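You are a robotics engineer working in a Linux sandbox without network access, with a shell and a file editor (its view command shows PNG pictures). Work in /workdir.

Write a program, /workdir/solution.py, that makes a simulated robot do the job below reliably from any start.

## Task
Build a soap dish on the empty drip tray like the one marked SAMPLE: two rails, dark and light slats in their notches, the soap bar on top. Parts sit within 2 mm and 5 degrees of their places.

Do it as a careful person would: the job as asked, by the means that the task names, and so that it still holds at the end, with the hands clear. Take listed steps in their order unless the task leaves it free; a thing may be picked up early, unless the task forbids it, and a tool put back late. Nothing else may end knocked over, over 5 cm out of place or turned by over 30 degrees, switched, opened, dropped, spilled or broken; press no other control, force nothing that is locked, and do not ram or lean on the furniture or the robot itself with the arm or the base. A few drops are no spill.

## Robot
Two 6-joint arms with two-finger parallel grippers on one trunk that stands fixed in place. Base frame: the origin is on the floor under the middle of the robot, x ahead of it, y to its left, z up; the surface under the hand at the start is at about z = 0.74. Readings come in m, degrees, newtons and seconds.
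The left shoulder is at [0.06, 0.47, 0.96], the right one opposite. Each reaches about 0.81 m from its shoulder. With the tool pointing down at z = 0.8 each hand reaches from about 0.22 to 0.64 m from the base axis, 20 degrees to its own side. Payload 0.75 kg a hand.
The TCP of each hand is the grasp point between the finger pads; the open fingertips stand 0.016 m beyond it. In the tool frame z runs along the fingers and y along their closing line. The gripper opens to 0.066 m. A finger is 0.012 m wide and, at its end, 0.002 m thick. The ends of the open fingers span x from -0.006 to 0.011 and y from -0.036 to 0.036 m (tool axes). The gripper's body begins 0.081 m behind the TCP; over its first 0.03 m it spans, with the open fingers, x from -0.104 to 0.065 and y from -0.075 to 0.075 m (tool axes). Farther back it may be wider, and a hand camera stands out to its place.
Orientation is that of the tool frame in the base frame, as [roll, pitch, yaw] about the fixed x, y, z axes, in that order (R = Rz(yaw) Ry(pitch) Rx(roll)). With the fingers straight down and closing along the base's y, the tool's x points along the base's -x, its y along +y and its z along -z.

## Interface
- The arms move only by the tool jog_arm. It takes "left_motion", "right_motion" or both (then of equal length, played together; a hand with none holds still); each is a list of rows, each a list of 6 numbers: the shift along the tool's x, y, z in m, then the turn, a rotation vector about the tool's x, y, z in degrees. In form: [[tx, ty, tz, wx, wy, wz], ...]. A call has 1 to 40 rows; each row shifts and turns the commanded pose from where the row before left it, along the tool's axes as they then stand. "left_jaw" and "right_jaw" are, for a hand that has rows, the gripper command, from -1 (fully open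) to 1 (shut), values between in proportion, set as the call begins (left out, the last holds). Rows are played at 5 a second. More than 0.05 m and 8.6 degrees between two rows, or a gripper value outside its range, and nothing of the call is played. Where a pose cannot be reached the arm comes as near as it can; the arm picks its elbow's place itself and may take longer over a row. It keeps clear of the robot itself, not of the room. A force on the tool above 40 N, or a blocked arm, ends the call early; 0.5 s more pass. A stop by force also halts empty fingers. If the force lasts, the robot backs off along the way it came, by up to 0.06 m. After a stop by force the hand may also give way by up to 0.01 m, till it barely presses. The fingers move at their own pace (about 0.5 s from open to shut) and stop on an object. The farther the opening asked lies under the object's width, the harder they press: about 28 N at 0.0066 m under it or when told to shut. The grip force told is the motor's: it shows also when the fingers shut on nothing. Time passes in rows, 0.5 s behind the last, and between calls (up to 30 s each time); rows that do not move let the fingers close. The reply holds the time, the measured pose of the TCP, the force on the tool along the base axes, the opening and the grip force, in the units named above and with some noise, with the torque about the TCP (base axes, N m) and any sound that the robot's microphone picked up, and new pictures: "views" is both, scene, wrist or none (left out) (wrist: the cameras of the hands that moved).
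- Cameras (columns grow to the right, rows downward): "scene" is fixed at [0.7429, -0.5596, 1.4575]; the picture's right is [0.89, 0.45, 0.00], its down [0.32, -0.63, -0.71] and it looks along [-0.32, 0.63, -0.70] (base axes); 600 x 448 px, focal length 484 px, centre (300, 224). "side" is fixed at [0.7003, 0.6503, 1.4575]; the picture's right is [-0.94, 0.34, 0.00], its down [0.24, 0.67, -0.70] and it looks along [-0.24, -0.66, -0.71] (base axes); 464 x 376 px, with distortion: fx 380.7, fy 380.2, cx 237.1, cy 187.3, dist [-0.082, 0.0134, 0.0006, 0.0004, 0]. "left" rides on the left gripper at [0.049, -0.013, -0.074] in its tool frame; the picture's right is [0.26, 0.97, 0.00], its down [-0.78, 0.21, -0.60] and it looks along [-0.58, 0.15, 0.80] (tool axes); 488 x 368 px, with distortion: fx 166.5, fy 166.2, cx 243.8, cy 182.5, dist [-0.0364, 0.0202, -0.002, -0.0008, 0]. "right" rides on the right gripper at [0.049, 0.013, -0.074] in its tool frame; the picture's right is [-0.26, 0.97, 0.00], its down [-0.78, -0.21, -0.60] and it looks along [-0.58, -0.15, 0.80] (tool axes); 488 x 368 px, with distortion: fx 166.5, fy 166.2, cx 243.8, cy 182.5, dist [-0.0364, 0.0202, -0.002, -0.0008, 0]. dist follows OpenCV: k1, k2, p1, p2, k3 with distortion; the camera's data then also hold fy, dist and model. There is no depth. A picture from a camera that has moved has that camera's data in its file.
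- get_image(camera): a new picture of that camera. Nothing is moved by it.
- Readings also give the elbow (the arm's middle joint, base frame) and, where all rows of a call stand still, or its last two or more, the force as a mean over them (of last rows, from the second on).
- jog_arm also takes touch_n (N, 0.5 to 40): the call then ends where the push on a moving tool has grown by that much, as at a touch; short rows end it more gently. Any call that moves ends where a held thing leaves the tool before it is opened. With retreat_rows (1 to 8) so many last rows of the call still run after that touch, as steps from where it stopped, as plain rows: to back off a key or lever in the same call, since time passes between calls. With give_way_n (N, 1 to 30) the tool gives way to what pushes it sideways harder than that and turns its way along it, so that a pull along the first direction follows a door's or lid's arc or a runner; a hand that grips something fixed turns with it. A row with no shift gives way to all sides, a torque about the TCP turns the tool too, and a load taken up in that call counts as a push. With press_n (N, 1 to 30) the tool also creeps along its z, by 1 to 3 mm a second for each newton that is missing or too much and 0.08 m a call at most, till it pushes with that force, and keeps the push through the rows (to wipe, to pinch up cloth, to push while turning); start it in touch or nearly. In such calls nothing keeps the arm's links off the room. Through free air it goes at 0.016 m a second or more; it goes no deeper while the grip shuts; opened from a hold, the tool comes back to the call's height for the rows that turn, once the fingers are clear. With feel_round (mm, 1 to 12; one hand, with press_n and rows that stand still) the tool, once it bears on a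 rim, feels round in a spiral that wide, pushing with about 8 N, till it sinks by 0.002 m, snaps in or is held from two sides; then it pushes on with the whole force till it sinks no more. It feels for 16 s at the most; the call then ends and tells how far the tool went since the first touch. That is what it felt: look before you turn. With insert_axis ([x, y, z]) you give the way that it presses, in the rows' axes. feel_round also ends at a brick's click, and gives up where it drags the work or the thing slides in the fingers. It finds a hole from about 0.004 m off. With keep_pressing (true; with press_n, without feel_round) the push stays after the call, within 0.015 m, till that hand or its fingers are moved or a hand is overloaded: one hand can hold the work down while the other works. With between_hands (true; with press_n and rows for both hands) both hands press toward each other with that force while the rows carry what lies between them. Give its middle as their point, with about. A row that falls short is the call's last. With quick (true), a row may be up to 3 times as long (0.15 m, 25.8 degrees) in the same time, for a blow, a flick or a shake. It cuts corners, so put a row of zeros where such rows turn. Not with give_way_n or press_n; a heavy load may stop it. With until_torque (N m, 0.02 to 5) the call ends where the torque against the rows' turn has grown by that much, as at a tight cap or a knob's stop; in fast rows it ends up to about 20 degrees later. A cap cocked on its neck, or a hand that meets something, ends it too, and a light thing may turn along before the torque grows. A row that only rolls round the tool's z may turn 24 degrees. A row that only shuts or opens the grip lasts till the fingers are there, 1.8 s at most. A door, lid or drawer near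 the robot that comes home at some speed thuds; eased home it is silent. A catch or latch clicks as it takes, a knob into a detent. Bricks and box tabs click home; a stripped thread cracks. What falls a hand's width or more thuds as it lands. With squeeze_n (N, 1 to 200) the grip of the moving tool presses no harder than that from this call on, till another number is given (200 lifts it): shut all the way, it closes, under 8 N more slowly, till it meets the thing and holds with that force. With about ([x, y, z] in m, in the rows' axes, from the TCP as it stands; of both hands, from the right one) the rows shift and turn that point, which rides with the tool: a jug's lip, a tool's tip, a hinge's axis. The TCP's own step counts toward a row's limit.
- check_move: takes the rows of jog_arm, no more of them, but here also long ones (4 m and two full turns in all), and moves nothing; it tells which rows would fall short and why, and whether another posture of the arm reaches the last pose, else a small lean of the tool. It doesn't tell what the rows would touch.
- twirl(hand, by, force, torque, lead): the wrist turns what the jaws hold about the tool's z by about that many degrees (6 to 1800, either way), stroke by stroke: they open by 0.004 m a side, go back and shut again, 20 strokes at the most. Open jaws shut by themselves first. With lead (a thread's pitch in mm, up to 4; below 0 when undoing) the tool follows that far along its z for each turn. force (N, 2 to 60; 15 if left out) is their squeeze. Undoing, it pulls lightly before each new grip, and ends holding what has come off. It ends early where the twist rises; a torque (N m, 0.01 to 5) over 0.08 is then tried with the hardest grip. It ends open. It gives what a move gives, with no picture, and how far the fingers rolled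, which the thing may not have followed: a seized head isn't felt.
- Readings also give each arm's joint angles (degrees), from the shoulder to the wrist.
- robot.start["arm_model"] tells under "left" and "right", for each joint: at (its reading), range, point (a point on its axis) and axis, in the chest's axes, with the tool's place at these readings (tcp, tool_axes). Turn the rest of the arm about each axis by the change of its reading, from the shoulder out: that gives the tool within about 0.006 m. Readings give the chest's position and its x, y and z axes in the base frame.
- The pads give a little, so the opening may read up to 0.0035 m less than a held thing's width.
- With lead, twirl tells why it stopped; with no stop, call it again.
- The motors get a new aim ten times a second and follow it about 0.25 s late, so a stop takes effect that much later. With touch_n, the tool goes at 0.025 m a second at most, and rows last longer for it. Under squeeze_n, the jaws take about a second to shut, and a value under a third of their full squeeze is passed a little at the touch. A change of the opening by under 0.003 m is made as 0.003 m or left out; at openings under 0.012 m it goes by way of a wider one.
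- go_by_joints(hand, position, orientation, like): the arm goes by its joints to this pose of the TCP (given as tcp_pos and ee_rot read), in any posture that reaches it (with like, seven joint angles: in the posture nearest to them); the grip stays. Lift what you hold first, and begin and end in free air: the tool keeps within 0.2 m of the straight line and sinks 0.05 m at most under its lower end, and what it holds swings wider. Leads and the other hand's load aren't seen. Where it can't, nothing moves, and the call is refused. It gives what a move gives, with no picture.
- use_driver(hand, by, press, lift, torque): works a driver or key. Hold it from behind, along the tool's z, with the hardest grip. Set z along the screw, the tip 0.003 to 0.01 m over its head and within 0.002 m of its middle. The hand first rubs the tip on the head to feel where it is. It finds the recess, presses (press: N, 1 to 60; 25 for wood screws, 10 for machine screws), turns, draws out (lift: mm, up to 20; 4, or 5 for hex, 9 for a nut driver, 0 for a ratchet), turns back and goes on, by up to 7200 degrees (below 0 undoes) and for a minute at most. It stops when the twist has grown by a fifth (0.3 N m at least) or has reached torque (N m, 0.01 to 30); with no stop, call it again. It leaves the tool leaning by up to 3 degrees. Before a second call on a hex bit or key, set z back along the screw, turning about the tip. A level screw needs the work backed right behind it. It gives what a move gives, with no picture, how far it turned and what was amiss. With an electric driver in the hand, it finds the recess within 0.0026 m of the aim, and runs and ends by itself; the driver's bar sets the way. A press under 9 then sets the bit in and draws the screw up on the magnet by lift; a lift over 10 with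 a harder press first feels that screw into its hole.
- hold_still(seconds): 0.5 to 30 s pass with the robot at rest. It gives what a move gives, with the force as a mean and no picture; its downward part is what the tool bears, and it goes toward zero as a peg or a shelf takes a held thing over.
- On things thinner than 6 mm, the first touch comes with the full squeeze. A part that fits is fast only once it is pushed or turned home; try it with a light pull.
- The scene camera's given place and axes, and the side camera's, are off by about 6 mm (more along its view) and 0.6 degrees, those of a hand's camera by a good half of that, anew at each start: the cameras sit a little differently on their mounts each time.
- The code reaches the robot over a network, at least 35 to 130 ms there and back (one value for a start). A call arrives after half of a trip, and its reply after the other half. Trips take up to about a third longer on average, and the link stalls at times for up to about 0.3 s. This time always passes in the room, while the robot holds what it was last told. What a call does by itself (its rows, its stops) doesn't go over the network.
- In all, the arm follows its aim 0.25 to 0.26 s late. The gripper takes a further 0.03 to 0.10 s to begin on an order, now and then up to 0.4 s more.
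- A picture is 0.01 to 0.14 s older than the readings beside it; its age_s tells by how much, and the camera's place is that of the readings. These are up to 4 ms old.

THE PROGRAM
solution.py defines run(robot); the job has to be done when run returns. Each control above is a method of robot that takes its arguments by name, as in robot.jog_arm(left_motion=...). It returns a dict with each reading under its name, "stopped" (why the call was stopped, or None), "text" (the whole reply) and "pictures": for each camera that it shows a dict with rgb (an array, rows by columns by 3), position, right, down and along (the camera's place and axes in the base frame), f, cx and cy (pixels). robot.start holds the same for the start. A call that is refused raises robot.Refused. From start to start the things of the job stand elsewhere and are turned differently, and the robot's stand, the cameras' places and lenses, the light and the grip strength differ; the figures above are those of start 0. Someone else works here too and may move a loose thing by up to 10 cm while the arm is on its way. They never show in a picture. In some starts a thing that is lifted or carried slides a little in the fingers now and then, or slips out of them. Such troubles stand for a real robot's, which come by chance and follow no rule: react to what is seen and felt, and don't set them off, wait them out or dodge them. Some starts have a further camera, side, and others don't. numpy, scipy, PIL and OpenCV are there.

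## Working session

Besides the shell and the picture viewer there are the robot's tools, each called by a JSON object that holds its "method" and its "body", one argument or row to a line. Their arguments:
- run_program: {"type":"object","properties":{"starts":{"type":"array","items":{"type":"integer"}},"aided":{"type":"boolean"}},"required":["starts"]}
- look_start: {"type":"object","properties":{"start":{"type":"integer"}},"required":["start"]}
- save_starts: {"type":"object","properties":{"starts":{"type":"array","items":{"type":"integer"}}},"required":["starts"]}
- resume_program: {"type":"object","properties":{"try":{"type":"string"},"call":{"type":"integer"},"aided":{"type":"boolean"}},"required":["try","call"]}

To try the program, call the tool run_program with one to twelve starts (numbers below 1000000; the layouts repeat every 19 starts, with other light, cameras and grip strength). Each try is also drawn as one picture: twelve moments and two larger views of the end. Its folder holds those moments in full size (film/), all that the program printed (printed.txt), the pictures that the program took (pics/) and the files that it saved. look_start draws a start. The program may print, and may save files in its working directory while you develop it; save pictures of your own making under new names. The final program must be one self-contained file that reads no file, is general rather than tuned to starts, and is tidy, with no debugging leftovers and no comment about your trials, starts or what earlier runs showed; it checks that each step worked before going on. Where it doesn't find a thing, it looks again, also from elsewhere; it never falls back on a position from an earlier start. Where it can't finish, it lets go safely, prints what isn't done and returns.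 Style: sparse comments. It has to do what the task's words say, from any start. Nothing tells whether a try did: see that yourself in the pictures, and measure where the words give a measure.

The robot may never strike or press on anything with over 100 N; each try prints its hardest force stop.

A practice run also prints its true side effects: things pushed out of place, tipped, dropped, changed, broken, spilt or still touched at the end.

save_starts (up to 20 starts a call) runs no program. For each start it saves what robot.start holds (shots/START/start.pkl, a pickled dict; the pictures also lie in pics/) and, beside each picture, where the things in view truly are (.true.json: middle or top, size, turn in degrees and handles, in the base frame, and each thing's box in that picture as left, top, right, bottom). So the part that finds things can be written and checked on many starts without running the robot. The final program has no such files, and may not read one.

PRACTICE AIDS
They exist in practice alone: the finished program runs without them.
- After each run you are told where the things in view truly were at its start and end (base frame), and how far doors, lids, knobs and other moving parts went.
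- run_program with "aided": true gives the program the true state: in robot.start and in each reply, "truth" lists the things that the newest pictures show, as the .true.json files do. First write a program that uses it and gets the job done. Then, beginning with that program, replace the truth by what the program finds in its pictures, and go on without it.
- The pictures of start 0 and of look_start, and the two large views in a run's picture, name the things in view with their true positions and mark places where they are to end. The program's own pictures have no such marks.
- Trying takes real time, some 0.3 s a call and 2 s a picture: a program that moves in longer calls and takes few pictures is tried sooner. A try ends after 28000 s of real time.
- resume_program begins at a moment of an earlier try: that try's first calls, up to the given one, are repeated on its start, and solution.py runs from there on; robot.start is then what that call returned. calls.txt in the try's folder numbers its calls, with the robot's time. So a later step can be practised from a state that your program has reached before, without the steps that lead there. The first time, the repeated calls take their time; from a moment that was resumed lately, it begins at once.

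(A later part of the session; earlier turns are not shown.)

```bash
cd /workdir; cat src/f_world.py
```

```text
# ---------------------------------------------------------------- what is known of the table

TABLE_TOP = Box(np.array([1.0, 1.0, 0.1]), shift(z=TABLE - 0.1))
SAMPLE_BOXES = [Box(np.array([85, 85, 16]) * MM, shift(z=-24 * MM)), Box(np.array([80, 54, 20]) * MM, shift(z=10 * MM)),
                Box(SOAP.half, DISH[-1].pose)]
BOTTLE = np.array([25, 25, 50]) * MM
# The merits of a sighting that rule a part out, that do for a part which is missing, and that do by themselves.
GONE, LIKELY, CERTAIN = 0.1, 0.42, 0.66
NEARBY = spread(4, 4, 0.02, 0.02, 0.02, 2)


class Part:
    """`pose` is that of the part's outline with z up; within it the part is rolled over by `quarters`."""

    def __init__(self, merit, kind, pose):
        self.merit, self.kind, self.shape = merit, kind, SHAPES[kind]
        self.seat, self.moves, self.misses = None, 0, 0
        self.lay(pose)

    def lay(self, pose):
        quarters = round(roll_of(pose) / (np.pi / 2))
        self.pose, self.quarters = pose @ turn("x", -quarters * np.pi / 2), quarters % (2 if self.shape is SOAP else 4)

    def face(self, like):
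        if self.pose[:3, 0] @ like[:3, 0] < 0:
            self.pose, self.quarters = self.pose @ turn("z", np.pi), -self.quarters % 4

    @property
    def model(self):
        return alone(self.kind, self.quarters)

    @property
    def body(self):
        return placed(self.model, self.pose)[0]

    @property
    def half(self):
        return self.shape.half[[0, 2, 1]] if self.quarters % 2 else self.shape.half

    @property
    def box(self):
        return Box(self.half, self.pose)

    @property
    def skeleton(self):
        return cloud(lattice(self.half, (2, 2, 2)) / MM, 12)

    @property
    def on_table(self):
        return abs(self.pose[2, 3] - self.half[2] - TABLE) < 1 * MM and self.pose[2, 2] > 0.999

    @property
    def opening(self):
        return min(2 * self.half[1] + (16 * MM if self.on_table else 10 * MM), OPEN)


def overlap(a, b):
    return clearance(lattice(a.half * (0.7, 0.5, 0.5), (20, 3, 2)), [a.pose], [b.box]) < 8 * MM


def in_place(part, off):
    if part.shape is SOAP:
        return np.hypot(*off[:2]) < (1.45 + 0.15 * part.misses) * MM and abs(off[2]) < 1.5 * MM and abs(off[3:]).max() < 3.5 * DEG
    return bool((abs(off) < spread(2.5, 2.5, 1.8, 9, 2.5, 3)).all())


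class World:
    def __init__(self, hands):
        self.hands = hands
        self.tray = self.sample = None
        self.parts, self.bottles, self.ghosts = [], [], []
        self.tones = [[] for _ in range(5)]
        self.setbacks, self.dice = 0, np.random.default_rng(0)

    def whim(self):
        """A random cost, so that a move that keeps failing gives way to others."""
        return self.dice.uniform(0, min(max(self.setbacks - 1, 0), 3))

    @property
    def seated(self):
        return [part.seat for part in self.parts if part.seat]

    @property
    def loose(self):
        return [part for part in self.parts if not part.seat]

    @property
    def pattern(self):
        """The kinds of the sample's slats; None while one of them is in doubt."""
        tones = [np.median(values) + 0.22 if len(values) > 5 else 0 for values in self.tones]
        return ["dark" if tone < 0 else "light" for tone in tones] if min(map(abs, tones)) > 0.12 else None

    def empty_seats(self):
        """The empty places, stage by stage."""
        return [[seat for seat in seats if not any(np.allclose(seat.pose, other.pose) for other in self.seated)]
                for seats in stages(self.pattern)]

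    def open_seats(self):
        return next(filter(None, self.empty_seats()), [])

    def exposed(self):
        """The seated parts on which no other rests."""
        seated = [part for part in self.parts if part.seat]
        return [part for part in seated if not any(other.pose[2, 3] > part.pose[2, 3] + 4 * MM and clearance(
            other.skeleton, [other.pose], [part.box]) < 4 * MM for other in seated)]

    def needed(self):
        return Counter(seat.kind for seats in stages(self.pattern) for seat in seats)

    def missing(self, merit=LIKELY):
        return self.needed() - Counter(part.kind for part in self.parts if part.merit >= merit)

    def forget(self, part):
        self.parts = [other for other in self.parts if other is not part]

    def fixtures(self):
        boxes = [] if self.tray is None else [Box(SHAPES[kind].half, pose) for kind, pose in placed(EMPTY_TRAY, self.tray)]
        boxes += [Box(half, self.sample.pose @ at) for half, at in SAMPLE_BOXES] if self.sample else []
        return boxes + [Box(BOTTLE, bottle.pose) for bottle in self.bottles]

    def boxes(self, without=None):
        """All that the hands keep clear of; the table beyond the bottles counts as taken."""
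        drift = shift(*np.mean([hand.error[6:9] for hand in self.hands], axis=0))
        beyond = [Box(np.array([0.05, 0.1, 0.05]), shift(y=0.11 * np.sign(b.pose[1, 3])) @ b.pose) for b in self.bottles]
        return [*(Box(half, drift @ pose) for half, pose in STAND), *self.fixtures(), *beyond,
                *(part.box for part in self.parts if part is not without)]

    def around(self, part):
        """The bodies that may hide the part or lie behind it."""
        bodies = placed(EMPTY_TRAY, self.tray) + [other.body for other in self.parts if other is not part]
        return [body for body in bodies if apart(body.pose, part.pose) < 0.16]

    def note_overview(self, view):
        """Takes the tray's place from the first view that shows it, and sets later views right by it."""
        fit = find_tray(view)
        if fit and fit.agree > 0.6:
            self.tray = fit.pose if self.tray is None else self.tray
            view.pose = self.tray @ inv(nearer_end(fit.pose, self.tray)) @ view.pose
        sample = find_sample(view)
        if sample and sample.merit > (self.sample.merit if self.sample else 0.2):
            self.sample = sample
        self.note_bottles(view)

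    def read_sample(self, view):
        fit = fit_tray(view, DISH, self.sample.pose, spread(7, 7, 1, 0.5, 0.5, 4))
        trace("sample", None, view, fit)
        if fit.agree > 0.5:
            self.sample = self.sample._replace(pose=nearer_end(fit.pose, self.tray))
            self.tones = [old + new for old, new in zip(self.tones, slat_tones(view, self.sample.pose))]

    def note_bottles(self, view):
        for bottle in find_bottles(view):
            if all(apart(bottle.pose, other.pose) > 0.04 for other in self.bottles):
                self.bottles.append(bottle)

    def note_parts(self, view, postures=(0,)):
        """Brings the loose parts up to date; of two sightings at one spot the clearer one stays."""
        view = copy(view)
        view.blocked = view.blocked.copy()
        for half, pose in self.fixtures():
            view.block(apply(inv(view.pose) @ pose, lattice(half, (2, 2, 2))), 1)
        for part in self.loose:
            if apart(part.pose, view.pose) < 0.25 and view.shows(view.project(apply(part.pose, part.skeleton))).mean() > 0.9:
                if part.on_table and sight(view, part.kind, part.body.pose, NEARBY, self.around(part), tries=200).merit < GONE:
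                    self.forget(part)
        region = (np.linalg.norm(GRID - view.pose[:2, 3], axis=2) < 0.33) & (GRID[..., 0] > 0.22)
        for part in (Part(*sighting) for sighting in find_parts(view, region, postures)):
            rivals = [other for other in self.loose if overlap(part, other)]
            least = CERTAIN if any(apart(part.pose, ghost) < 0.03 for ghost in self.ghosts) else LIKELY
            if part.pose[0, 3] > 0.235 and part.merit > max([least, *(other.merit for other in rivals)]):
                part.moves = max([0, *(other.moves for other in rivals)])
                self.parts = [other for other in self.parts if other not in rivals] + [part]

    def note_strays(self, views, spot):
        for kind in self.missing(CERTAIN):
            doubtful = [part for part in self.loose if part.kind == kind and part.merit < CERTAIN]
            known = placed(EMPTY_TRAY, self.tray) + [part.body for part in self.parts if part not in doubtful]
            sighting = find_stray(views, kind, known, np.linalg.norm(GRID - spot[:2], axis=2) < 0.16)
            trace("stray", None, views, kind, known, spot, sighting)
            if sighting and sighting.merit > CERTAIN:
                part = Part(*sighting)
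                self.parts = [other for other in self.parts if other not in doubtful or not overlap(part, other)] + [part]
                for seat in self.open_seats():
                    place = nearer_end(self.tray @ seat.pose, part.pose)
                    if seat.kind == kind and not part.quarters and in_place(part, log(inv(place) @ part.pose)):
                        part.pose, part.seat = place, seat

    def weed(self):
        """Drops the doubtful sightings of kinds of which there are enough."""
        for part in sorted(self.loose, key=lambda part: part.merit):
            if part.merit < CERTAIN and sum(other.kind == part.kind for other in self.parts) > self.needed()[part.kind]:
                self.forget(part)
```

```bash
cd /workdir; cat src/e_find.py src/c_arm.py
```

```text
# ---------------------------------------------------------------- finding things

CELL = 3 * MM
GRID = np.stack(np.meshgrid(np.arange(0.2, 0.98, CELL), np.arange(-0.48, 0.46, CELL), indexing="ij"), -1)
SAMPLE_BLOCK = 32 * MM
# What adds up to the tones on and round a part: the table, its own tone, its ends, its flanks, its shadow, the shadow's side.
SHADING = np.array([(0, 0, 0), (0, 0, 0), (-0.57, 0.06, 0.08), (-0.52, 0.055, 0.08), (-0.45, 0, -0.01), (0, 0, 0)])
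SHADING_DOUBT = np.array([0.05, 0.08, 0.2, 0.17, 0.15, 0.17])
CHANNELS = np.array([1, 0.22, 0.33])
FLAT = spread(2, 1.5, 0.02, 0.02, 0.02, 1.5)
CAMERA_DOUBT = spread(0.4, 0.4, 1.5, 0.3, 0.3, 0.2)
Sighting = namedtuple("Sighting", "merit kind pose")


def outline(half_x, half_y, z, count=8):
    """Points round a level rectangle."""
    u = np.arange(count) * 2 / count - 1
    ring = np.concatenate([np.c_[u, -np.ones(count)], np.c_[np.ones(count), u]])
    return np.c_[np.vstack([ring, -ring]) * [half_x, half_y], np.full(4 * count, z)]


def lattice(half, counts):
    return np.array(list(product(*(np.linspace(-h, h, n) for h, n in zip(half, counts)))))


def from_above(view, image, height):
    uv = view.project(np.dstack([GRID, np.full(GRID.shape[:2], TABLE + height)]))
    return (image[view.index(uv)] * view.shows(uv)).astype(np.float32)


def peaks(top, half, rim, count):
    """Level poses at which a map of the table fills a rectangle, and not the rim (from, to) round it."""
    span = np.arange(-36, 37) * CELL
    x, y = np.meshgrid(span, span, indexing="ij")
    yaws, maps = np.arange(0, 180, 7.5) * DEG, []
    for yaw in yaws:
        out = np.maximum(abs(x * np.cos(yaw) + y * np.sin(yaw)) - half[0], abs(y * np.cos(yaw) - x * np.sin(yaw)) - half[1])
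        inner, outer = out <= 0, (out > rim[0]) & (out < rim[1])
        maps.append(cv2.filter2D(top, -1, inner / inner.sum() - outer / outer.sum()))
    best, which = np.max(maps, 0), np.argmax(maps, 0)
    cells = np.argwhere((best >= cv2.dilate(best, np.ones((11, 11)))) & (best > 0.2))
    cells = sorted(map(tuple, cells), key=lambda cell: -best[cell])[:count]
    return [on_table(*GRID[cell], yaws[which[cell]]) for cell in cells]


def fit_tray(view, model, guess, sigma, others=(), pivot=np.eye(4)):
    """The pose of a model that begins with a tray, by the tray's colour and then by edges."""
    teal, rng = view.teal ** 3, np.random.default_rng(0)
    own, rest = (rng.permutation(points[in_sight(view, apply(guess, points), [*placed(model, guess), *others])])[:400]
                 for points in (TRAY.skin, np.vstack([apply(at, SHAPES[kind].skin) for kind, at in model[1:]])))
    rough = climb(lambda poses, _: 2 * (view.cover(teal, own, poses) - view.cover(teal, rest, poses)), guess, sigma, pivot, 1500)
    return align(view, model, rough, np.minimum(2 * sigma, spread(5, 5, 5, 3, 3, 3)), others, reach=7)


def find_tray(view):
    """The empty tray's pose on the table, as a fit."""
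    fits = [fit_tray(view, EMPTY_TRAY, raised(pose, TRAY.half[2]), spread(6, 6, 0.02, 0.02, 0.02, 4))
            for pose in peaks(from_above(view, view.teal, 2 * TRAY.half[2]), TRAY.half, (18 * MM, 30 * MM), 3)]
    return max(fits, key=lambda fit: fit.agree, default=None)


def level_axes(pose):
    return frame(pose[:3, :3].T @ rot("z", heading(pose)))


def template(view, kind, pose, others=()):
    """Judges poses near this one by how much of the picture there the shaded part and its shadow explain."""
    shape, axes = SHAPES[kind], level_axes(pose)
    half = shape.half @ abs(axes[:3, :3])
    ground = lattice(half[:2] + 15 * MM, ((half[:2] + 15 * MM) / (2 * MM)).astype(int) + 1)
    shadow = np.exp(-np.linalg.norm(np.maximum(abs(ground) - half[:2], 0), axis=1) / (8 * MM))
    points = np.vstack([shape.skin, apply(axes, np.c_[ground, np.full(len(ground), -half[2])])])
    outward = np.vstack([shape.outward @ axes[:3, :3], np.tile((0, 0, 1), (len(ground), 1))])
    own, side = np.arange(len(points)) < len(shape.skin), np.clip(points @ axes[:3, 1] / half[1], -1, 1)
    shadow = np.r_[np.zeros(len(shape.skin)), shadow]
    X = np.c_[np.ones(len(points)), own, abs(outward[:, :2]), shadow, shadow * side]
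    area = (outward * unit((apply(inv(pose), view.pose[:3, 3]) - points) @ axes[:3, :3])).sum(1)
    keep = area > 0.05
    keep[keep] = cast(view.pose[:3, 3], apply(pose, points[keep]), [Body(kind, pose), *others])[0] > -0.3 * MM
    points, area, uv = points[keep], area[keep], view.project(apply(pose, points[keep]))
    blur = np.exp(-cdist(uv, uv, "sqeuclidean") / 4.5) * area
    some = np.random.default_rng(0).permutation(len(points))[:320]
    points, root = points[some], np.sqrt(area[some] / area[some].sum())[:, None]
    X = (blur @ X[keep] / blur.sum(1, keepdims=True))[some] * root
    expected = (X @ SHADING + np.outer(X[:, 1], TONES[kind])) / CHANNELS
    freedom = X @ np.linalg.inv(np.linalg.cholesky(X.T @ X + np.diag(8e-4 / SHADING_DOUBT ** 2))).T
    energy = (expected ** 2).sum(1)

    def merit(poses, _=None):
        uv = view.along(points, poses)
        index = view.index(uv)
        seen = view.shows(uv) & ~view.blue[index]
        found = view.tone[index] * (root / CHANNELS) * seen[..., None]
        miss, unknown = found - expected * seen[..., None], 0.4 * ~seen @ energy + 0.002
        left = (miss ** 2).sum((1, 2)) - ((freedom.T @ miss) ** 2).sum((1, 2))
        return 0.5 * np.log((np.minimum((found ** 2).sum((1, 2)), 1.6 * seen @ energy) + unknown) / (left + unknown))
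    return merit


def sight(view, kind, guess, sigma, others=(), tries=400):
    """Settles a rough pose on the part that the view shows there; sigma counts along the table."""
    pivot, merit = level_axes(guess), template(view, kind, guess, others)
    pose = climb(merit, guess, sigma, pivot, tries)
    FEAT[:] = [0, merit(pose[None])[0], 0]
    if merit(pose[None])[0] < 0.2:
        return Sighting(0.0, kind, pose)
    merit = template(view, kind, pose, others)
    pose = climb(merit, pose, FLAT, pivot, 120)
    fit = align(view, alone(kind), pose, FLAT, others, pivot, reach=2)
    FEAT[:] = [fit.agree, merit(pose[None])[0], 0]
    return Sighting(fit.agree * np.sqrt(max(merit(pose[None])[0], 0)), kind, fit.pose)


FEAT = []


def locate(view, model, guess, sigma, others=(), pivot=np.eye(4), tries=1200):
    """Fits a part near a guess by its edges alone."""
    edges = visible(view, model, guess, others)
    rough = climb(lambda poses, blur: edge_merit(view, edges, poses, blur), guess, sigma, pivot, tries)
    fits = [align(view, model, start, sigma, others, pivot, guess, reach) for start, reach in ((guess, 10), (rough, 4))]
    return max(fits, key=lambda fit: fit.agree)


def fit_views(views, model, guess, sigma, others=(), tries=0):
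    """Fits a part in several views together, after a search of so many tries; sigma counts along the table."""
    pivot = level_axes(guess)
    if tries:
        edges = [visible(view, model, guess, others) for view in views]
        guess = climb(lambda poses, blur: np.mean([edge_merit(v, e, poses, blur) for v, e in zip(views, edges)], axis=0),
                      guess, sigma, pivot, tries)
    fits = [align(view, model, guess, np.minimum(sigma, spread(2, 2, 2, 4, 2, 2)), others, pivot, reach=4) for view in views]
    weights = [np.linalg.inv(np.linalg.inv(fit.information + np.eye(6)) + np.diag(CAMERA_DOUBT ** 2)) for fit in fits]
    pull = sum(weight @ log(inv(guess @ pivot) @ fit.pose @ pivot) for weight, fit in zip(weights, fits))
    step = np.linalg.solve(sum(weights) + np.diag(sigma ** -2.0), pull)
    return Fit(guess @ pivot @ exp(step) @ inv(pivot), np.mean([fit.agree for fit in fits]), sum(weights))


def lying(shape, x, y, yaw, quarters=0):
    """A part on the table, rolled over by so many quarter turns."""
    return on_table(x, y, yaw, shape.half[2 - quarters % 2]) @ turn("x", quarters * np.pi / 2)


def find_parts(view, region, postures=(0,)):
    """All that looks like a rail, a slat or a soap bar on that region of the table."""
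    found = []
    for kinds, thing, half, rim, count in ((("rail", "dark", "light"), view.wooden, (0.04, 0.005), (0.013, 0.025), 12),
                                           (("soap",), view.soapy, SOAP.half, (0.012, 0.024), 2)):
        for rough, kind, quarters in product(peaks(from_above(view, thing, 0.012) * region, half, rim, count), kinds, postures):
            if kind != "soap" or not quarters:
                sigma = spread(18 if kind == "rail" else 8, 5, 0.02, 0.02, 0.02, 5)
                found.append(sight(view, kind, lying(SHAPES[kind], *rough[:2, 3], heading(rough), quarters), sigma))
                FOUND.append((*found[-1], *FEAT))
    return found


FOUND = []


def strangeness(view, kind, bodies):
    """From -1 to 1 for each pixel: whether that kind of part explains its tone better than the known bodies do."""
    tone = view.tone[::2, ::2]
    known = cast(view.pose[:3, 3], view.rays(np.argwhere(np.ones(tone.shape[:2]))[:, ::-1] * 2), bodies)[1].reshape(tone.shape)

    def misfit(expected, darkest):
        miss = tone - expected
        miss = miss - np.clip(miss[..., :1], darkest, 0.1) * [1, -0.08, -0.1]
        return np.minimum(((miss / [0.13, 0.06, 0.08]) ** 2).sum(2), 9)

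    odds = np.tanh((misfit(known, -0.25) - misfit(TONES[kind], -0.65)) / 3).astype(np.float32)
    return cv2.resize(cv2.morphologyEx(odds, cv2.MORPH_OPEN, np.ones((2, 2))), tuple(view.size))


def find_stray(views, kind, bodies, region):
    """A part that lies in any way on or against the known bodies: first by its colour, then by its edges."""
    shape, maps = SHAPES[kind], [strangeness(view, kind, bodies) for view in views]
    skin = np.random.default_rng(0).permutation(shape.skin)[:150]

    def colour(poses, _=None):
        return np.mean([view.cover(odds, skin, poses) for view, odds in zip(views, maps)], axis=0)

    roughs, half = [], shape.half[:2] * [0.8, 1]
    for height in (12 * MM, 26 * MM, 42 * MM):
        top = np.mean([from_above(view, np.maximum(odds, 0), height) for view, odds in zip(views, maps)], axis=0)
        for rough in peaks(top * region, half, (0.013, 0.025), 3):
            roughs.append(climb(lambda poses, _: 2 * colour(poses), raised(rough, height), spread(12, 4, 6, 10, 10, 6), np.eye(4), 600))
    roughs = sorted(roughs, key=lambda pose: -colour(pose[None])[0])
    roughs = [pose for k, pose in enumerate(roughs) if all(apart(pose, other) > 0.012 for other in roughs[:k])][:3]
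    found = []
    for rough, roll in product(roughs, np.arange(0, 180 if shape is SOAP else 360, 45) * DEG):
        guess = levelled(rough) @ turn("x", roll)
        edges, pivot = [visible(view, alone(kind), guess, bodies, 6) for view in views], level_axes(guess)

        def merit(poses, blur):
            return colour(poses) + np.mean([edge_merit(view, e, poses, blur) for view, e in zip(views, edges)], axis=0)

        fit = fit_views(views, alone(kind), climb(merit, guess, spread(5, 3, 4, 15, 5, 3), pivot, 700), ASKEW, bodies)
        found.append(Sighting(fit.agree + 0.3 * min(colour(fit.pose[None])[0], 0.3), kind, fit.pose))
    return max(found, key=lambda sighting: sighting.merit, default=None)


def find_sample(view):
    """The sample's tray, found by the soap bar that lies high on it."""
    top, found = DISH[-1].pose, []
    height = SAMPLE_BLOCK + TRAY.half[2] + top[2, 3]
    for rough in peaks(from_above(view, view.soapy, height), SOAP.half, (0.012, 0.024), 3):
        tray = raised(rough, height) @ inv(top)
        if view.cover(view.teal, outline(*(TRAY.half[:2] - 5 * MM), TRAY.half[2]), tray[None])[0] > 0.08:
            fit = fit_tray(view, DISH, tray, spread(8, 8, 0.02, 0.02, 0.02, 10))
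            teal = TRAY.skin[in_sight(view, apply(fit.pose, TRAY.skin), placed(DISH, fit.pose))]
            found.append(Sighting(fit.agree * view.cover(view.teal, teal, fit.pose[None])[0], "sample", fit.pose))
    return max(found, key=lambda s: s.merit, default=None)


def slat_tones(view, sample):
    """For each of the sample's slats, the brightness of the ends that show beside the soap."""
    ends = list(product(np.array([-40, -36, -32, 32, 36, 40]) * MM, (-2 * MM, 0, 2 * MM), [SLAT.half[2]]))
    spots = [apply(sample @ slat.pose, ends) for slat in slat_seats(["slat"] * 5)]
    return [list(view.tone[view.index(view.project(p[in_sight(view, p, placed(DISH, sample))]))][:, 0]) for p in spots]


def find_bottles(view):
    """Upright poses of the tall brown bottles that stand near the work."""
    brown = view.likeness((-1.1, 0.29, 0.13), (0.3, 0.09, 0.2))
    column = cv2.blur(np.mean([from_above(view, brown, z) for z in np.arange(5, 70, 10) * MM], axis=0), (11, 11))
    cells = np.argwhere((column >= cv2.dilate(column, np.ones((31, 31)))) & (column > 0.42))
    return [Sighting(column[i, j], "bottle", on_table(*GRID[i, j], 0, 0.05)) for i, j in cells]


# ---------------------------------------------------------------- hands

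class Trouble(Exception):
    """A step did not work out."""


class NoWay(Trouble):
    """An arm has no clear way to its goal."""


OPEN = 66 * MM
# The readings' errors: six joint offsets, then the shift and turn of the arm's base against the tray.
ERROR_SPREAD = np.r_[np.array([1.0, 0.3, 0.3, 2.5, 1.5, 3.0]) * DEG, np.array([15, 15, 2]) * MM, 1.0 * DEG]
ERROR_DRIFT = np.r_[np.array([0.02, 0.02, 0.02, 0.08, 0.08, 0.08]) * DEG, np.array([0.3, 0.3, 0.15]) * MM, 0.01 * DEG]
# What the model of the soft joints leaves open: a shift of the command, and six sags and six frictions.
TRIM_SPREAD = np.r_[np.full(3, 1.5 * MM), np.full(6, 0.15 * DEG), np.array([0.04, 0.12, 0.06, 0.04, 0.04, 0.04]) * DEG]
TRIM_DRIFT = np.r_[np.full(3, 0.2 * MM), np.array([2, 5, 4, 4, 4, 4, 1, 3, 1.5, 1, 1, 1]) * 0.01 * DEG]
REVERSAL = np.array([0.02, 0.08, 0.15, 0.05, 0.1, 0.1]) * DEG


def reachable(q):
    return bool((q >= Q_MIN).all() and (q <= Q_MAX).all())


def lag(q, way):
    """How far each joint's command has to lead it: against gravity, and against friction in the way that it goes."""
    upper, fore = np.sin(q[1] + BEND), np.sin(q[1] + q[2])
    sag = np.array([0, -0.83 * upper - 1.09 * fore, -0.22 * fore, 0, 0, 0])
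    return (sag + way * np.array([0.15, 0.71 + 0.58 * upper, 0.31, 0.13, 0.17, 0.14])) * DEG


def kalman(state, doubt, miss, noise, rounds=1):
    """The state and its covariance after a measurement, given as a function of the state that ought to be zero."""
    new = state
    for _ in range(rounds):
        left = miss(new)
        J = np.stack([(miss(new + d) - left) / 1e-6 for d in np.eye(len(state)) * 1e-6], 1)
        gain = doubt @ J.T @ np.linalg.inv(J @ doubt @ J.T + noise)
        new = state - gain @ (left + J @ (state - new))
    return new, doubt - gain @ J @ doubt


def between(a, b, share):
    """The pose that far along the straight way from a to b."""
    return a @ exp(log(inv(a) @ b) * share)


class Hand:
    """One arm, moved in true poses: the errors of its readings are learnt from pictures of the tray."""

    def __init__(self, robot, name):
        self.robot, self.name, self.side = robot, name, SIDE[name]
        self.error, self.doubt = np.zeros(10), np.diag(ERROR_SPREAD ** 2)
        self.take(robot.start)
        self.aim = self.learnt_at = self.read
        self.mount = inv(self.read) @ View(robot.start["pictures"][name]).given
        self.trim, self.trim_doubt, self.way = np.zeros(15), np.diag(TRIM_SPREAD ** 2), np.ones(6)
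        self.load = self.hold = None
        self.adrift = True

    def take(self, reply):
        reading = {key[len(self.name) + 1:]: value for key, value in reply.items() if key.startswith(self.name)}
        self.read = frame(Rotation.from_euler("xyz", reading["ee_rot"], degrees=True).as_matrix(), reading["tcp_pos"])
        self.q = solve(self.side, self.read)
        self.gap, self.posture = reading["finger_gap"], reading["joint angles"]
        self.force = np.array(reading.get("mean force", reading["ft_force"]))

    def base(self, error):
        return shift(*shoulder(self.side)) @ frame(rot("z", error[9]), error[6:9]) @ shift(*-shoulder(self.side))

    def pose_at(self, q, error=None):
        error = self.error if error is None else error
        return self.base(error) @ forward(self.side, q + error[:6])

    @property
    def pose(self):
        return self.pose_at(self.q)

    def joints(self, pose):
        q = solve(self.side, inv(self.base(self.error)) @ pose) - self.error[:6]
        return np.r_[q[:5], wrap(q[5])]

    def anchor(self):
        """Rows are relative, and the commanded pose is not told at the start or after a stop: this sets it outright."""
        aim = self.command(self.q, 0)
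        angles = Rotation.from_matrix(aim[:3, :3]).as_euler("xyz", degrees=True)
        with suppress(self.robot.Refused):
            reply = self.robot.go_by_joints(hand=self.name, position=aim[:3, 3].tolist(), orientation=angles.tolist(), like=self.posture)
            self.take(reply)
            self.aim, self.adrift = aim, bool(reply["stopped"])
            self.trim_doubt = self.trim_doubt + np.diag(TRIM_SPREAD ** 2)

    def play(self, aims, opening=None, rest=1, step=0.04, **options):
        """Leads the commanded pose through aims, given as the arm reads them."""
        rows = []
        for aim in aims:
            way = log(inv(self.aim) @ aim)
            count = int(max(np.linalg.norm(way[:3]) / step, np.linalg.norm(way[3:]) / (8.4 * DEG))) + 1
            stops = [between(self.aim, aim, k / count) for k in range(count + 1)]
            rows += [(log(inv(a) @ b) / [1, 1, 1, DEG, DEG, DEG]).tolist() for a, b in zip(stops, stops[1:])]
            self.aim = aim
        rows += [[0.0] * 6] * rest
        if opening is not None:
            options[self.name + "_jaw"] = float(np.clip(1 - 2 * opening / OPEN, -1, 1))
        for k in range(0, len(rows), 40):
            reply = self.robot.jog_arm(**{self.name + "_motion": rows[k:k + 40]}, **options)
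            self.take(reply)
            if reply["stopped"] or "short by" in reply["text"]:
                self.aim, self.adrift = self.read, True
                trace("short", self, reply["stopped"] or [line for line in reply["text"].split("\n") if "short by" in line])
                raise Trouble(f"the {self.name} arm was {reply['stopped'] or 'at the end of its reach'}")
        return reply

    def follow(self, path, opening=None, rest=1):
        """Moves through joint angles, each joint led by its friction in the way that it goes."""
        way, furthest, aims = np.where(path[0] > self.q, 1, -1), self.q, []
        for q in [self.q, *path]:
            way = np.where((q - furthest) * way < -REVERSAL, -way, way)
            furthest = np.maximum(furthest * way, q * way) * way
            aims.append(self.command(q, way))
        self.play(aims, opening, rest)
        self.way = way

    def command(self, q, way, trim=None):
        offset, sag, friction = np.split(self.trim if trim is None else trim, (3, 9))
        return shift(*offset) @ forward(self.side, q + lag(q, way) + sag + friction * way)

    def adapt(self):
        """Learns from where the arm has come to rest in free air."""
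        def miss(trim):
            return log(inv(self.command(self.q, self.way, trim)) @ self.aim)

        if not self.adrift:
            doubt = self.trim_doubt + np.diag(TRIM_DRIFT ** 2)
            noise = np.diag(spread(0.8, 0.8, 0.8, 0.2, 0.2, 0.2) ** 2) * max(np.linalg.norm(miss(self.trim)[:3]) / (3 * MM), 1) ** 2
            self.trim, self.trim_doubt = kalman(self.trim, doubt, miss, noise)

    def go(self, *poses, opening=None, step=4 * MM, rest=1):
        """Moves straight from pose to pose; one that lies inside a thing presses on it."""
        path = []
        for start, pose in zip((self.pose, *poses), poses):
            way = log(inv(start) @ pose)
            count = int(max(np.linalg.norm(way[:3]) / step, np.linalg.norm(way[3:]) / (5 * DEG))) + 1
            path += [self.joints(between(start, pose, k / count)) for k in range(1, count + 1)]
        self.follow(path, opening, rest)

    def settle(self, pose, within=None, tries=5, step=4 * MM):
        """Goes to a pose in free air, again till it is within these distances along the tool's level axes."""
        for _ in range(tries):
            self.go(pose, step=step)
            self.adapt()
            trace("lag", self, pose)
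            level = turn("z", np.arctan2(-pose[0, 1], pose[1, 1]))
            if within is None or (abs(apply(inv(level), self.pose[:3, 3] - pose[:3, 3])) < np.array(within) * MM).all():
                break

    def ease(self):
        """Takes the push out of the arm, so that friction holds it when the fingers open."""
        self.play([self.command(self.q, 0.7 * self.way)])

    def grip(self, opening, rest=3, **options):
        self.play([], opening, rest, **options)

    def holds(self):
        self.grip(0, rest=3)
        return self.gap > 4 * MM

    def look(self):
        return self.place(View(self.play([], views="wrist")["pictures"][self.name]))

    def place(self, view):
        view.pose = self.pose @ self.mount
        view.blocked[:] = 0
        block_fingers(view, self.mount, self.gap)
        return view

    def learn(self, view, fit, truth, slack):
        """A Kalman update from a fitted thing whose pose is known but for the slack; returns how it shifts the view."""
        seen = self.mount @ inv(view.pose) @ fit.pose
        noise = 2 * np.linalg.inv(fit.information + np.eye(6)) + np.diag(slack ** 2)
        moved = np.linalg.norm(log(inv(self.learnt_at) @ self.read) / spread(40, 40, 40, 15, 15, 25))
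        doubt, self.learnt_at = self.doubt + np.diag((ERROR_DRIFT * (1 + moved)) ** 2), self.read
        self.error, self.doubt = kalman(self.error, doubt, lambda error: log(inv(self.pose_at(self.q, error) @ seen) @ truth), noise, 3)
        return self.pose @ self.mount @ inv(view.pose)
```

```bash
cd /workdir; cat src/h_job.py
```

```text
# ---------------------------------------------------------------- the job

LOOSE = spread(5, 5, 5, 4, 4, 4)
ON_TABLE = spread(1e3, 1e3, 0.5, 0.5, 0.3, 1e3)
IN_FINGERS = spread(2.5, 0.5, 2, 0.7, 4, 0.7)
SLID = spread(10, 0.5, 4, 0.7, 15, 0.7)
RESTING = spread(4, 4, 0.3, 0.3, 0.3, 2)
SNUG = spread(1, 1, 1.5, 1.5, 1.5, 0.7)
ASKEW = spread(2, 2, 2.5, 10, 3, 1.5)
# How far (mm) the lower edge of a tipped part stands off its place when the part is midway in the gap.
MIDWAY = {RAIL: 0.5, SLAT: 1.2}
# How far (mm) a part that has dropped into its gap still stands above its place: at once, and after many strokes.
HOME = {RAIL: (2.3, 5.5), SLAT: (1.7, 2.6)}
# Ways to slide a part over its place: mm along it, mm across it, degrees round it.
STROKES = [[(0, -4, 0), (0, -1, 0)], [(3, -1, 0)], [(-3, -1, 0)], [(0, 3, 0), (0, -4, 0), (0, -1, 0)], [(4.5, -1, 0)], [(-4.5, -1, 0)],
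           [(0, 0, 2), (0, 0, -2), (0, 0, 0)]]
# Spots to look at, from the tray: ahead, toward the hand's side, and the bearing to look from.
SWEEP = [(0.09, 0.16, 15), (-0.02, 0.16, 20), (-0.13, 0.16, 20), (-0.24, 0.14, 25)]
WIDER = [(-0.3, 0.02, 0), (-0.15, 0.0, -20), (-0.3, 0.27, 0), (-0.12, 0.29, -15), (0.07, 0.28, -10), (0.1, 0.05, -10)]


class Job:
    def __init__(self, robot):
        self.robot = robot
        self.hands = [Hand(robot, name) for name in SIDE]
        self.world = World(self.hands)
        self.busy = self.lost = None
        self.surveyed = self.upset = self.disturbed = False
        self.postures = (0,)

    # ------------------------------------------------------------ moving

    def travel(self, hand, goal, opening=None):
        if self.busy not in (None, hand):
            self.park(self.busy)
        self.busy = hand
        if hand.adrift:
            hand.anchor()
        points = hand_points(max(hand.gap, opening or 0))
        if hand.load:
            points = np.concatenate([points, apply(inv(hand.hold), hand.load.skeleton)])
        unknown = 55 * MM if self.surveyed and self.world.missing() else 0
        floor = TABLE_TOP._replace(pose=raised(TABLE_TOP.pose, unknown))
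        hand.follow(route(hand, goal, points, [floor, *self.world.boxes(hand.load)]), opening, rest=2)

    def park(self, hand):
        self.travel(hand, shift(0.29, 0.4 * hand.side, 0.98) @ facing(np.pi, 0))
        self.busy = None

    def looks(self, hand, shots):
        """Views of targets, each given as for `viewpoint`; those that the hand cannot get to are left out."""
        for shot in shots:
            with suppress(NoWay):
                self.travel(hand, viewpoint(self.world, hand, *shot), OPEN)
                yield hand.look()

    # ------------------------------------------------------------ looking

    def overviews(self):
        """Views of the whole table: the first ones, new ones with the arms out of the way, then the hands' own."""
        fixed = [name for name in self.robot.start["pictures"] if name not in SIDE]
        yield [View(self.robot.start["pictures"][name]) for name in fixed]
        for hand in self.hands:
            self.park(hand)
        yield [View(self.robot.get_image(camera=name)["pictures"][name]) for name in fixed]
        for hand, x in product(self.hands, (0.55, 0.7)):
            yield self.looks(hand, [(np.array([x, 0.03 * hand.side, TABLE]), 0, 0, 0.28, 44 * DEG)])

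    def survey(self):
        world = self.world
        for views in self.overviews():
            for view in views:
                world.note_overview(view)
            if world.tray is not None and world.sample:
                break
        else:
            raise Trouble("the empty tray and the sample cannot both be found")
        trace("world")
        self.park(self.hands[1])
        for hand in self.hands:
            self.calibrate(hand)
            for bearing in (-10, 20, -35):
                if not world.pattern:
                    for view in self.looks(hand, [(world.sample.pose[:3, 3], bearing * DEG, 0, 0.15, 44 * DEG)]):
                        world.read_sample(view)
            for view in self.sweep(hand, SWEEP):
                trace("sweep", hand, view)
                world.note_bottles(view)
                world.note_parts(view)
        trace("world")
        if not world.pattern:
            raise Trouble("the sample's slats cannot be told apart")
        world.weed()
        self.surveyed = True

    def sweep(self, hand, spots):
        x, y = self.world.tray[:2, 3]
        return self.looks(hand, [(np.array([x + ahead, y + aside * hand.side, TABLE]), bearing * DEG, 0, 0.19, 44 * DEG)
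                                 for ahead, aside, bearing in spots])

    def rummage(self, hand, spot):
        """Looks at a spot from three sides, for parts on the table and for such as lie on other things."""
        views = []
        for view in self.looks(hand, [(spot, bearing * DEG, 0, 0.14, 33 * DEG) for bearing in (5, -45, 45)]):
            if np.linalg.norm(spot - self.world.tray[:3, 3]) < 0.12:
                self.see_tray(hand, view)
            views.append(view)
            self.world.note_parts(view, self.postures)
            yield
        if len(views) > 1:
            self.world.note_strays(views, spot)
            yield

    def lookouts(self):
        """The steps of a search: where the part was lost, the tray, then the whole table."""
        hands = sorted(self.hands, key=lambda hand: hand is not self.busy)
        if self.lost is not None:
            lost, self.lost = self.lost, None
            near = self.world.tray if apart(lost, self.world.tray) < 0.08 else lost
            yield from self.rummage(hands[0], np.r_[near[:2, 3], TABLE + 10 * MM])
        yield from self.rummage(hands[self.world.setbacks % 2 == 0], self.world.tray[:3, 3])
        for spots, hand in product((SWEEP, WIDER), hands):
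            for view in self.sweep(hand, spots):
                trace("sweep", None, view)
                yield self.world.note_parts(view, self.postures)

    def search(self):
        for _ in self.lookouts():
            if not self.world.missing(CERTAIN):
                break
        self.world.weed()
        trace("world")
        if self.world.missing():
            self.postures = range(4)
            raise Trouble(f"a {' and a '.join(self.world.missing())} part cannot be found")

    def see_tray(self, hand, view, rough=None):
        """Corrects the arm's readings and the view's pose by the tray and what is fitted into it."""
        world = self.world
        fitted = [seat for seat in world.seated if seat.kind != "soap"]
        others = [part.body for part in world.parts if not part.seat or part.shape is SOAP]
        if rough is None:
            fit = align(view, EMPTY_TRAY + fitted, world.tray, spread(2, 2, 2, 0.7, 0.7, 0.7), others)
        else:
            fit = fit_tray(view, EMPTY_TRAY + fitted, world.tray, rough, others, inv(world.tray) @ view.pose)
        trace("see", hand, view)
        if fit.agree > 0.65:
            hand.learn(view, fit, world.tray, spread(0.2, 0.2, 0.2, 0.12, 0.12, 0.12))
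            view.pose = world.tray @ inv(fit.pose) @ view.pose
        trace("tray", hand, view, fit)
        return fit.agree > 0.65

    def calibrate(self, hand):
        good, middle = 0, self.world.tray[:3, 3]
        for view in self.looks(hand, [(middle, bearing * DEG, spin * DEG, 0.13)
                                      for bearing, spin in ((-15, 0), (-45, 35), (40, -15), (-25, 30), (20, 20), (0, -20))]):
            if not good:
                view.blocked[:] = 0
                hand.mount, agree = find_mount(view, hand.mount, hand.gap)
                trace("mount", hand, agree, hand.gap, hand.mount[:3, 3] / MM)
                hand.place(view)
            good += self.see_tray(hand, view, spread(6, 6, 4, 2, 2, 2) if good else spread(12, 12, 6, 3.5, 3.5, 3.5))
            if good == 3:
                break

    def see_part(self, hand, part, sigma):
        """Measures a part from just above; one that lies on the table also tells the hand its height and tilt."""
        view, flat, others = hand.look(), part.on_table, self.world.around(part)
        if not flat and apart(part.pose, self.world.tray) < 0.08:
            self.see_tray(hand, view)
            hand.place(view)
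        fit = locate(view, part.model, part.pose, sigma if flat else np.maximum(sigma, ASKEW), others)
        trace("held", hand, view, fit, part)
        if fit.agree < 0.4:
            if not any(other.load for other in self.hands):
                self.lose(part, part.pose)
            raise Trouble(f"the {part.kind} part is not where it was seen")
        part.pose, part.merit = fit.pose, max(part.merit, CERTAIN)
        if flat:
            fit = align(view, part.model, fit.pose, LOOSE, others, reach=2)
            pose = hand.learn(view, fit, on_table(*fit.pose[:2, 3], heading(fit.pose), part.half[2]), ON_TABLE) @ fit.pose
            part.pose = on_table(*pose[:2, 3], heading(pose), part.half[2])

    def see_held(self, hand, tray=False):
        """Measures how the load sits in the fingers; they fix all but its slide and its pitch."""
        view, part = hand.look(), hand.load
        part.pose = hand.pose @ inv(hand.hold)
        if tray:
            self.see_tray(hand, view)
        tool, pivot, others = view.pose @ inv(hand.mount), shift(*apply(hand.hold, TIP)), self.world.around(part)
        guess = tool @ inv(squared(hand.hold))
        fit = align(view, part.model, guess, IN_FINGERS, others, pivot, reach=8)
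        if fit.agree < 0.65:
            if not hand.holds():
                raise Trouble(f"the {part.kind} part has left the fingers")
            slid = locate(view, part.model, guess, SLID, others, pivot, 2500)
            fit = slid if slid.agree > fit.agree + 0.1 else fit
        trace("held", hand, view, fit, part)
        hand.hold = inv(fit.pose if fit.agree > 0.35 else guess) @ tool
        part.pose = hand.pose @ inv(hand.hold)

    def check_seat(self, views, part):
        """A part that the views show out of its place counts as loose again."""
        place, others = part.pose, self.world.around(part)
        fit = fit_views(views, part.model, place, RESTING if part.shape is SOAP else SNUG, others)
        trace("seat", self.busy, views[-1], fit, part)
        if fit.agree < 0.8:
            rival = max((fit_views(views, part.model, raised(place, 2 * MM) @ turn("x", roll * DEG), ASKEW, others, 900)
                         for roll in (-22, 0, 22)), key=lambda fit: fit.agree)
            fit = rival if rival.agree > fit.agree + 0.13 else fit
            trace("seat", self.busy, views[-1], fit, part)
        if fit.agree < 0.55:
            self.lose(part, place, fallen=True)
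            print("UNSEATED, lost", part.kind)
        elif not in_place(part, log(inv(place) @ fit.pose)):
            part.lay(fit.pose)
            part.seat, part.misses = None, part.misses + 1
            print("UNSEATED", part.kind)

    def inspect(self, hand):
        views, middle = [], raised(self.world.tray, 10 * MM)[:3, 3]
        for view in self.looks(hand, [(middle, bearing * DEG, 0, 0.085) for bearing in (-40, 35)]):
            self.see_tray(hand, view)
            views.append(view)
        if not views:
            raise Trouble("the dish cannot be inspected")
        for part in self.world.exposed():
            self.check_seat(views, part)
        self.disturbed = False

    # ------------------------------------------------------------ handling

    def close_on(self, hand, part, hold, stance):
        """Steers the fingers round a part by their camera and shuts them; `stance` gives the pose to go by."""
        self.travel(hand, stance(part.pose) @ shift(z=40 * MM) @ hold, part.opening)
        self.see_part(hand, part, spread(7, 4, 2, 0.7, 0.7, 3) if part.on_table else LOOSE)
        hand.settle(stance(part.pose) @ shift(z=15 * MM) @ hold, (3, 2, 3), step=8 * MM)
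        self.see_part(hand, part, spread(2, 2, 1.5, 0.5, 0.5, 1))
        hand.settle(stance(part.pose) @ hold, (1.8, 1.8, 1.2))
        trace("down", hand, part.pose @ hold)
        hand.grip(0)
        trace("shut", hand, part.pose @ hold)
        if abs(hand.gap + 1 * MM - 2 * part.half[1]) > 3 * MM + 0.08 * part.half[1]:
            hand.grip(max(part.opening, min(hand.gap + 8 * MM, OPEN)))
            if not any(other.load for other in self.hands):
                self.lose(part, part.pose, fallen=True)
            raise Trouble(f"the fingers missed the {part.kind} part")
        hand.load, hand.hold = part, inv(stance(part.pose)) @ hand.pose

    def pick(self, move):
        hand, part = move.hand, move.part
        part.face(move.start)
        part.moves += 1
        self.disturbed |= not part.on_table
        self.close_on(hand, part, move.hold, levelled)
        hand.go(raised(hand.pose, 30 * MM), step=10 * MM)
        self.see_held(hand)

    def release(self, hand):
        boxes = [part.box for part in self.world.parts if part.shape is hand.load.shape and part is not hand.load]
        roomy = [more for more in (10 * MM, 13 * MM) if clearance(both_fingers(FINGER, hand.gap + more), [hand.pose], boxes) > 3 * MM]
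        hand.grip(min(hand.gap + max(roomy, default=8 * MM), OPEN))
        hand.load = hand.hold = None
        hand.go(raised(hand.pose, 12 * MM), raised(hand.pose, 35 * MM), step=8 * MM)

    def put_down(self, hand):
        part = hand.load
        _, goal = resting_place(self.world, all_settings(self.world, part.kind), hand, part, hand.hold)
        if goal is None:
            raise Trouble(f"there is no room for the {part.kind} part")
        trace("stage", hand, goal)
        self.travel(hand, raised(goal, 25 * MM) @ hand.hold)
        self.see_held(hand)
        hand.settle(raised(goal, 6 * MM) @ hand.hold, (4, 4, 2), step=8 * MM)
        hand.go(raised(goal, -2.5 * MM) @ hand.hold)
        part.pose = on_table(*(hand.pose @ inv(hand.hold))[:2, 3], heading(goal), part.half[2])
        hand.ease()
        self.release(hand)

    def hand_over(self, giver):
        """The other hand takes a toppled part from the side, which turns it by a quarter."""
        part, taker = giver.load, next(hand for hand in self.hands if hand is not giver)
        place, quarter, hold = meeting(self.world, giver, taker, part)
        trace("meeting", giver, place[:3, 3] / MM, heading(place) / DEG, roll_of(place) / DEG)
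        self.travel(giver, place @ giver.hold)
        self.see_held(giver)
        giver.ease()
        self.busy, quarters = taker, part.quarters
        part.pose = part.pose @ turn("x", quarter * np.pi / 2) @ turn("z", np.pi)
        part.quarters = (quarter - quarters) % 4
        try:
            self.close_on(taker, part, hold, lambda pose: pose)
        except Trouble:
            part.quarters = quarters
            raise
        giver.grip(min(giver.gap + 20 * MM, OPEN))
        giver.load, self.busy = None, giver
        giver.go(giver.pose @ shift(z=-50 * MM), step=10 * MM)
        self.park(giver)
        self.see_held(taker)
        return taker

    def offset(self, setting, x, y, z, yaw=0.0):
        """The tool's pose with its load that far (mm, degrees) from the place; y leads away from the lower edge."""
        shape, sign = SHAPES[setting.seat.kind], np.sign(setting.roll)
        lead = SOAP.half[2] * np.sin(abs(setting.roll)) * 1.1 if shape is SOAP else MIDWAY[shape] * MM
        return (setting.goal @ shift(x * MM, (y * MM + lead) * sign, z * MM) @ turn("z", yaw * DEG * sign)
                @ tipped(shape, setting.roll) @ setting.hand.hold)

    def offset_now(self, setting):
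        tip = [apply(inv(setting.goal) @ tool, TIP) for tool in (setting.hand.pose, self.offset(setting, 0, 0, 0))]
        return (tip[0] - tip[1]) / MM * [1, np.sign(setting.roll), 1]

    def check_hold(self, setting):
        hand, shape = setting.hand, setting.hand.load.shape
        along, _, height = apply(hand.hold, TIP) - [setting.along, 0, shape.half[2] - DEPTH[shape]]
        pitch = np.arctan2(hand.hold[0, 2], -hand.hold[2, 2]) - setting.lean
        if abs(along) > 5.5 * MM or not -4 * MM < height < 5 * MM or abs(pitch) > 9 * DEG:
            raise Trouble(f"the {hand.load.kind} part has slid in the fingers")

    def hover(self, setting, x, y, z):
        hand = setting.hand
        self.check_hold(setting)
        self.travel(hand, self.offset(setting, x, y, z + 18))
        self.see_held(hand, tray=True)
        self.check_hold(setting)
        self.disturbed = True
        hand.settle(self.offset(setting, x, y, z + 3), (2.5, 2.5, 2.5), step=6 * MM)
        self.see_held(hand, tray=True)
        hand.settle(self.offset(setting, x, y, z), (2, 1.5, 2))

    def slide_home(self, setting):
        """The part's lower edge is set down in the gap; pressed lightly, it slides to and fro till it drops."""
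        hand = setting.hand
        hand.go(self.offset(setting, 0, 3, 5), step=2 * MM)
        trace("step", hand, self, setting)
        x, y, z = self.offset_now(setting)
        for count, stroke in enumerate(STROKES):
            for depth, way in ((4, [(x, y, 0), *stroke]), (3, None)):
                hand.go(*(self.offset(setting, x, y, z - depth, yaw) for x, y, yaw in way or [(x, y - 0.5, 0)]), step=1.5 * MM)
                trace("step", hand, self, setting)
                x, y, z = self.offset_now(setting)
                if z > HOME[hand.load.shape][count >= 3] or abs(y) > 3.5:
                    break
            else:
                return True
        return False

    def work_in(self, setting):
        hand = setting.hand
        for _ in range(3):
            self.hover(setting, 0, 3, 13)
            if self.slide_home(setting):
                hand.ease()
                return self.release(hand)
            hand.go(raised(hand.pose, 20 * MM))
        raise Trouble(f"the {hand.load.kind} part does not go into its place")

    def set_soap(self, setting):
        """The fingers first open just so far that the bar settles flat and midway between them."""
        hand = setting.hand
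        self.hover(setting, 0, 0, 4)
        for allowed in np.arange(0.5, 1.3, 0.1):
            hand.settle(self.offset(setting, 0, 0, 1.5), (allowed - 0.1, allowed - 0.1, 1.2), tries=6)
            self.see_held(hand, tray=True)
            trace("step", hand, self, setting)
            x, y, z = self.offset_now(setting)
            if np.hypot(x, y) < allowed and z < 3:
                break
        hand.grip(hand.gap + 3.2 * MM)
        trace("probe", hand, "loosened %.1f" % (hand.gap / MM), hand.load)
        self.release(hand)

    def carry_out(self, move):
        hand, part, setting = move.hand, move.part, move.setting
        trace("move", hand, move)
        turn_over = part.quarters and part.on_table
        self.pick(move)
        if not setting:
            return self.put_down(self.hand_over(hand) if turn_over else hand)
        (self.set_soap if part.shape is SOAP else self.work_in)(setting)
        part.pose, part.seat = setting.goal, setting.seat
        self.inspect(hand)
        if part in self.world.parts and part.seat:
            self.world.setbacks = 0

    # ------------------------------------------------------------ the whole

    def lose(self, part, where, fallen=False):
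        self.world.forget(part)
        self.world.ghosts.append(where)
        self.lost = where
        self.disturbed |= apart(where, self.world.tray) < 0.15
        if fallen:
            self.postures = range(4)

    def back_off(self):
        """After a trouble: finds out whether the load is still held, and gets clear."""
        for hand in self.hands:
            if hand.load and not hand.holds():
                self.lose(hand.load, hand.pose, fallen=True)
                hand.load = None
        hand = self.busy
        if hand and any(other.load and other is not hand for other in self.hands):
            hand.go(hand.pose @ shift(z=-40 * MM), opening=hand.gap + 5 * MM, step=10 * MM)
        elif hand and hand.pose[2, 3] < TABLE + 0.06:
            hand.go(raised(hand.pose, 25 * MM), step=8 * MM)
        self.upset = False

    def step(self):
        """Does what comes next; true once the dish is complete."""
        world = self.world
        holder = next((hand for hand in self.hands if hand.load), None)
        if self.upset:
            self.back_off()
        elif not self.surveyed:
            self.survey()
        elif holder:
            self.put_down(holder)
        elif world.missing():
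            self.search()
        elif self.disturbed:
            self.inspect(self.busy or self.hands[0])
        elif world.open_seats():
            self.carry_out(choose(world, self.busy))
        else:
            return True
        return False

    def build(self):
        for _ in range(90):
            try:
                if self.step():
                    return
            except Trouble as trouble:
                print("TROUBLE", trouble)
                self.upset = True
                self.world.setbacks += 1
                if self.world.setbacks > 8:
                    raise
            trace("state")
        raise Trouble("the parts do not stay in their places")

    def withdraw(self):
        """Lays down what is still held and takes the hands away."""
        for hand in self.hands:
            for _ in range(2):
                with suppress(Trouble):
                    if hand.load:
                        self.back_off()
                    if hand.load:
                        self.put_down(hand)
            if hand.load:
                with suppress(Trouble):
                    hand.play([raised(hand.aim, -0.2)], touch_n=10)
                with suppress(Trouble):
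                    self.release(hand)
        with suppress(Trouble):
            self.back_off()
            if self.busy:
                self.park(self.busy)

    def undone(self):
        if not self.world.pattern:
            return "the whole dish"
        left = Counter(seat.kind for seats in self.world.empty_seats() for seat in seats)
        return ", ".join(f"{count} x {kind}" for kind, count in left.items()) or "the last check"


def run(robot):
    job = Job(robot)
    try:
        job.build()
        print("The soap dish is built.")
    except (Trouble, robot.Refused) as trouble:
        print(f"Stopped because {trouble}. Not done: {job.undone()}.")
    job.withdraw()
```

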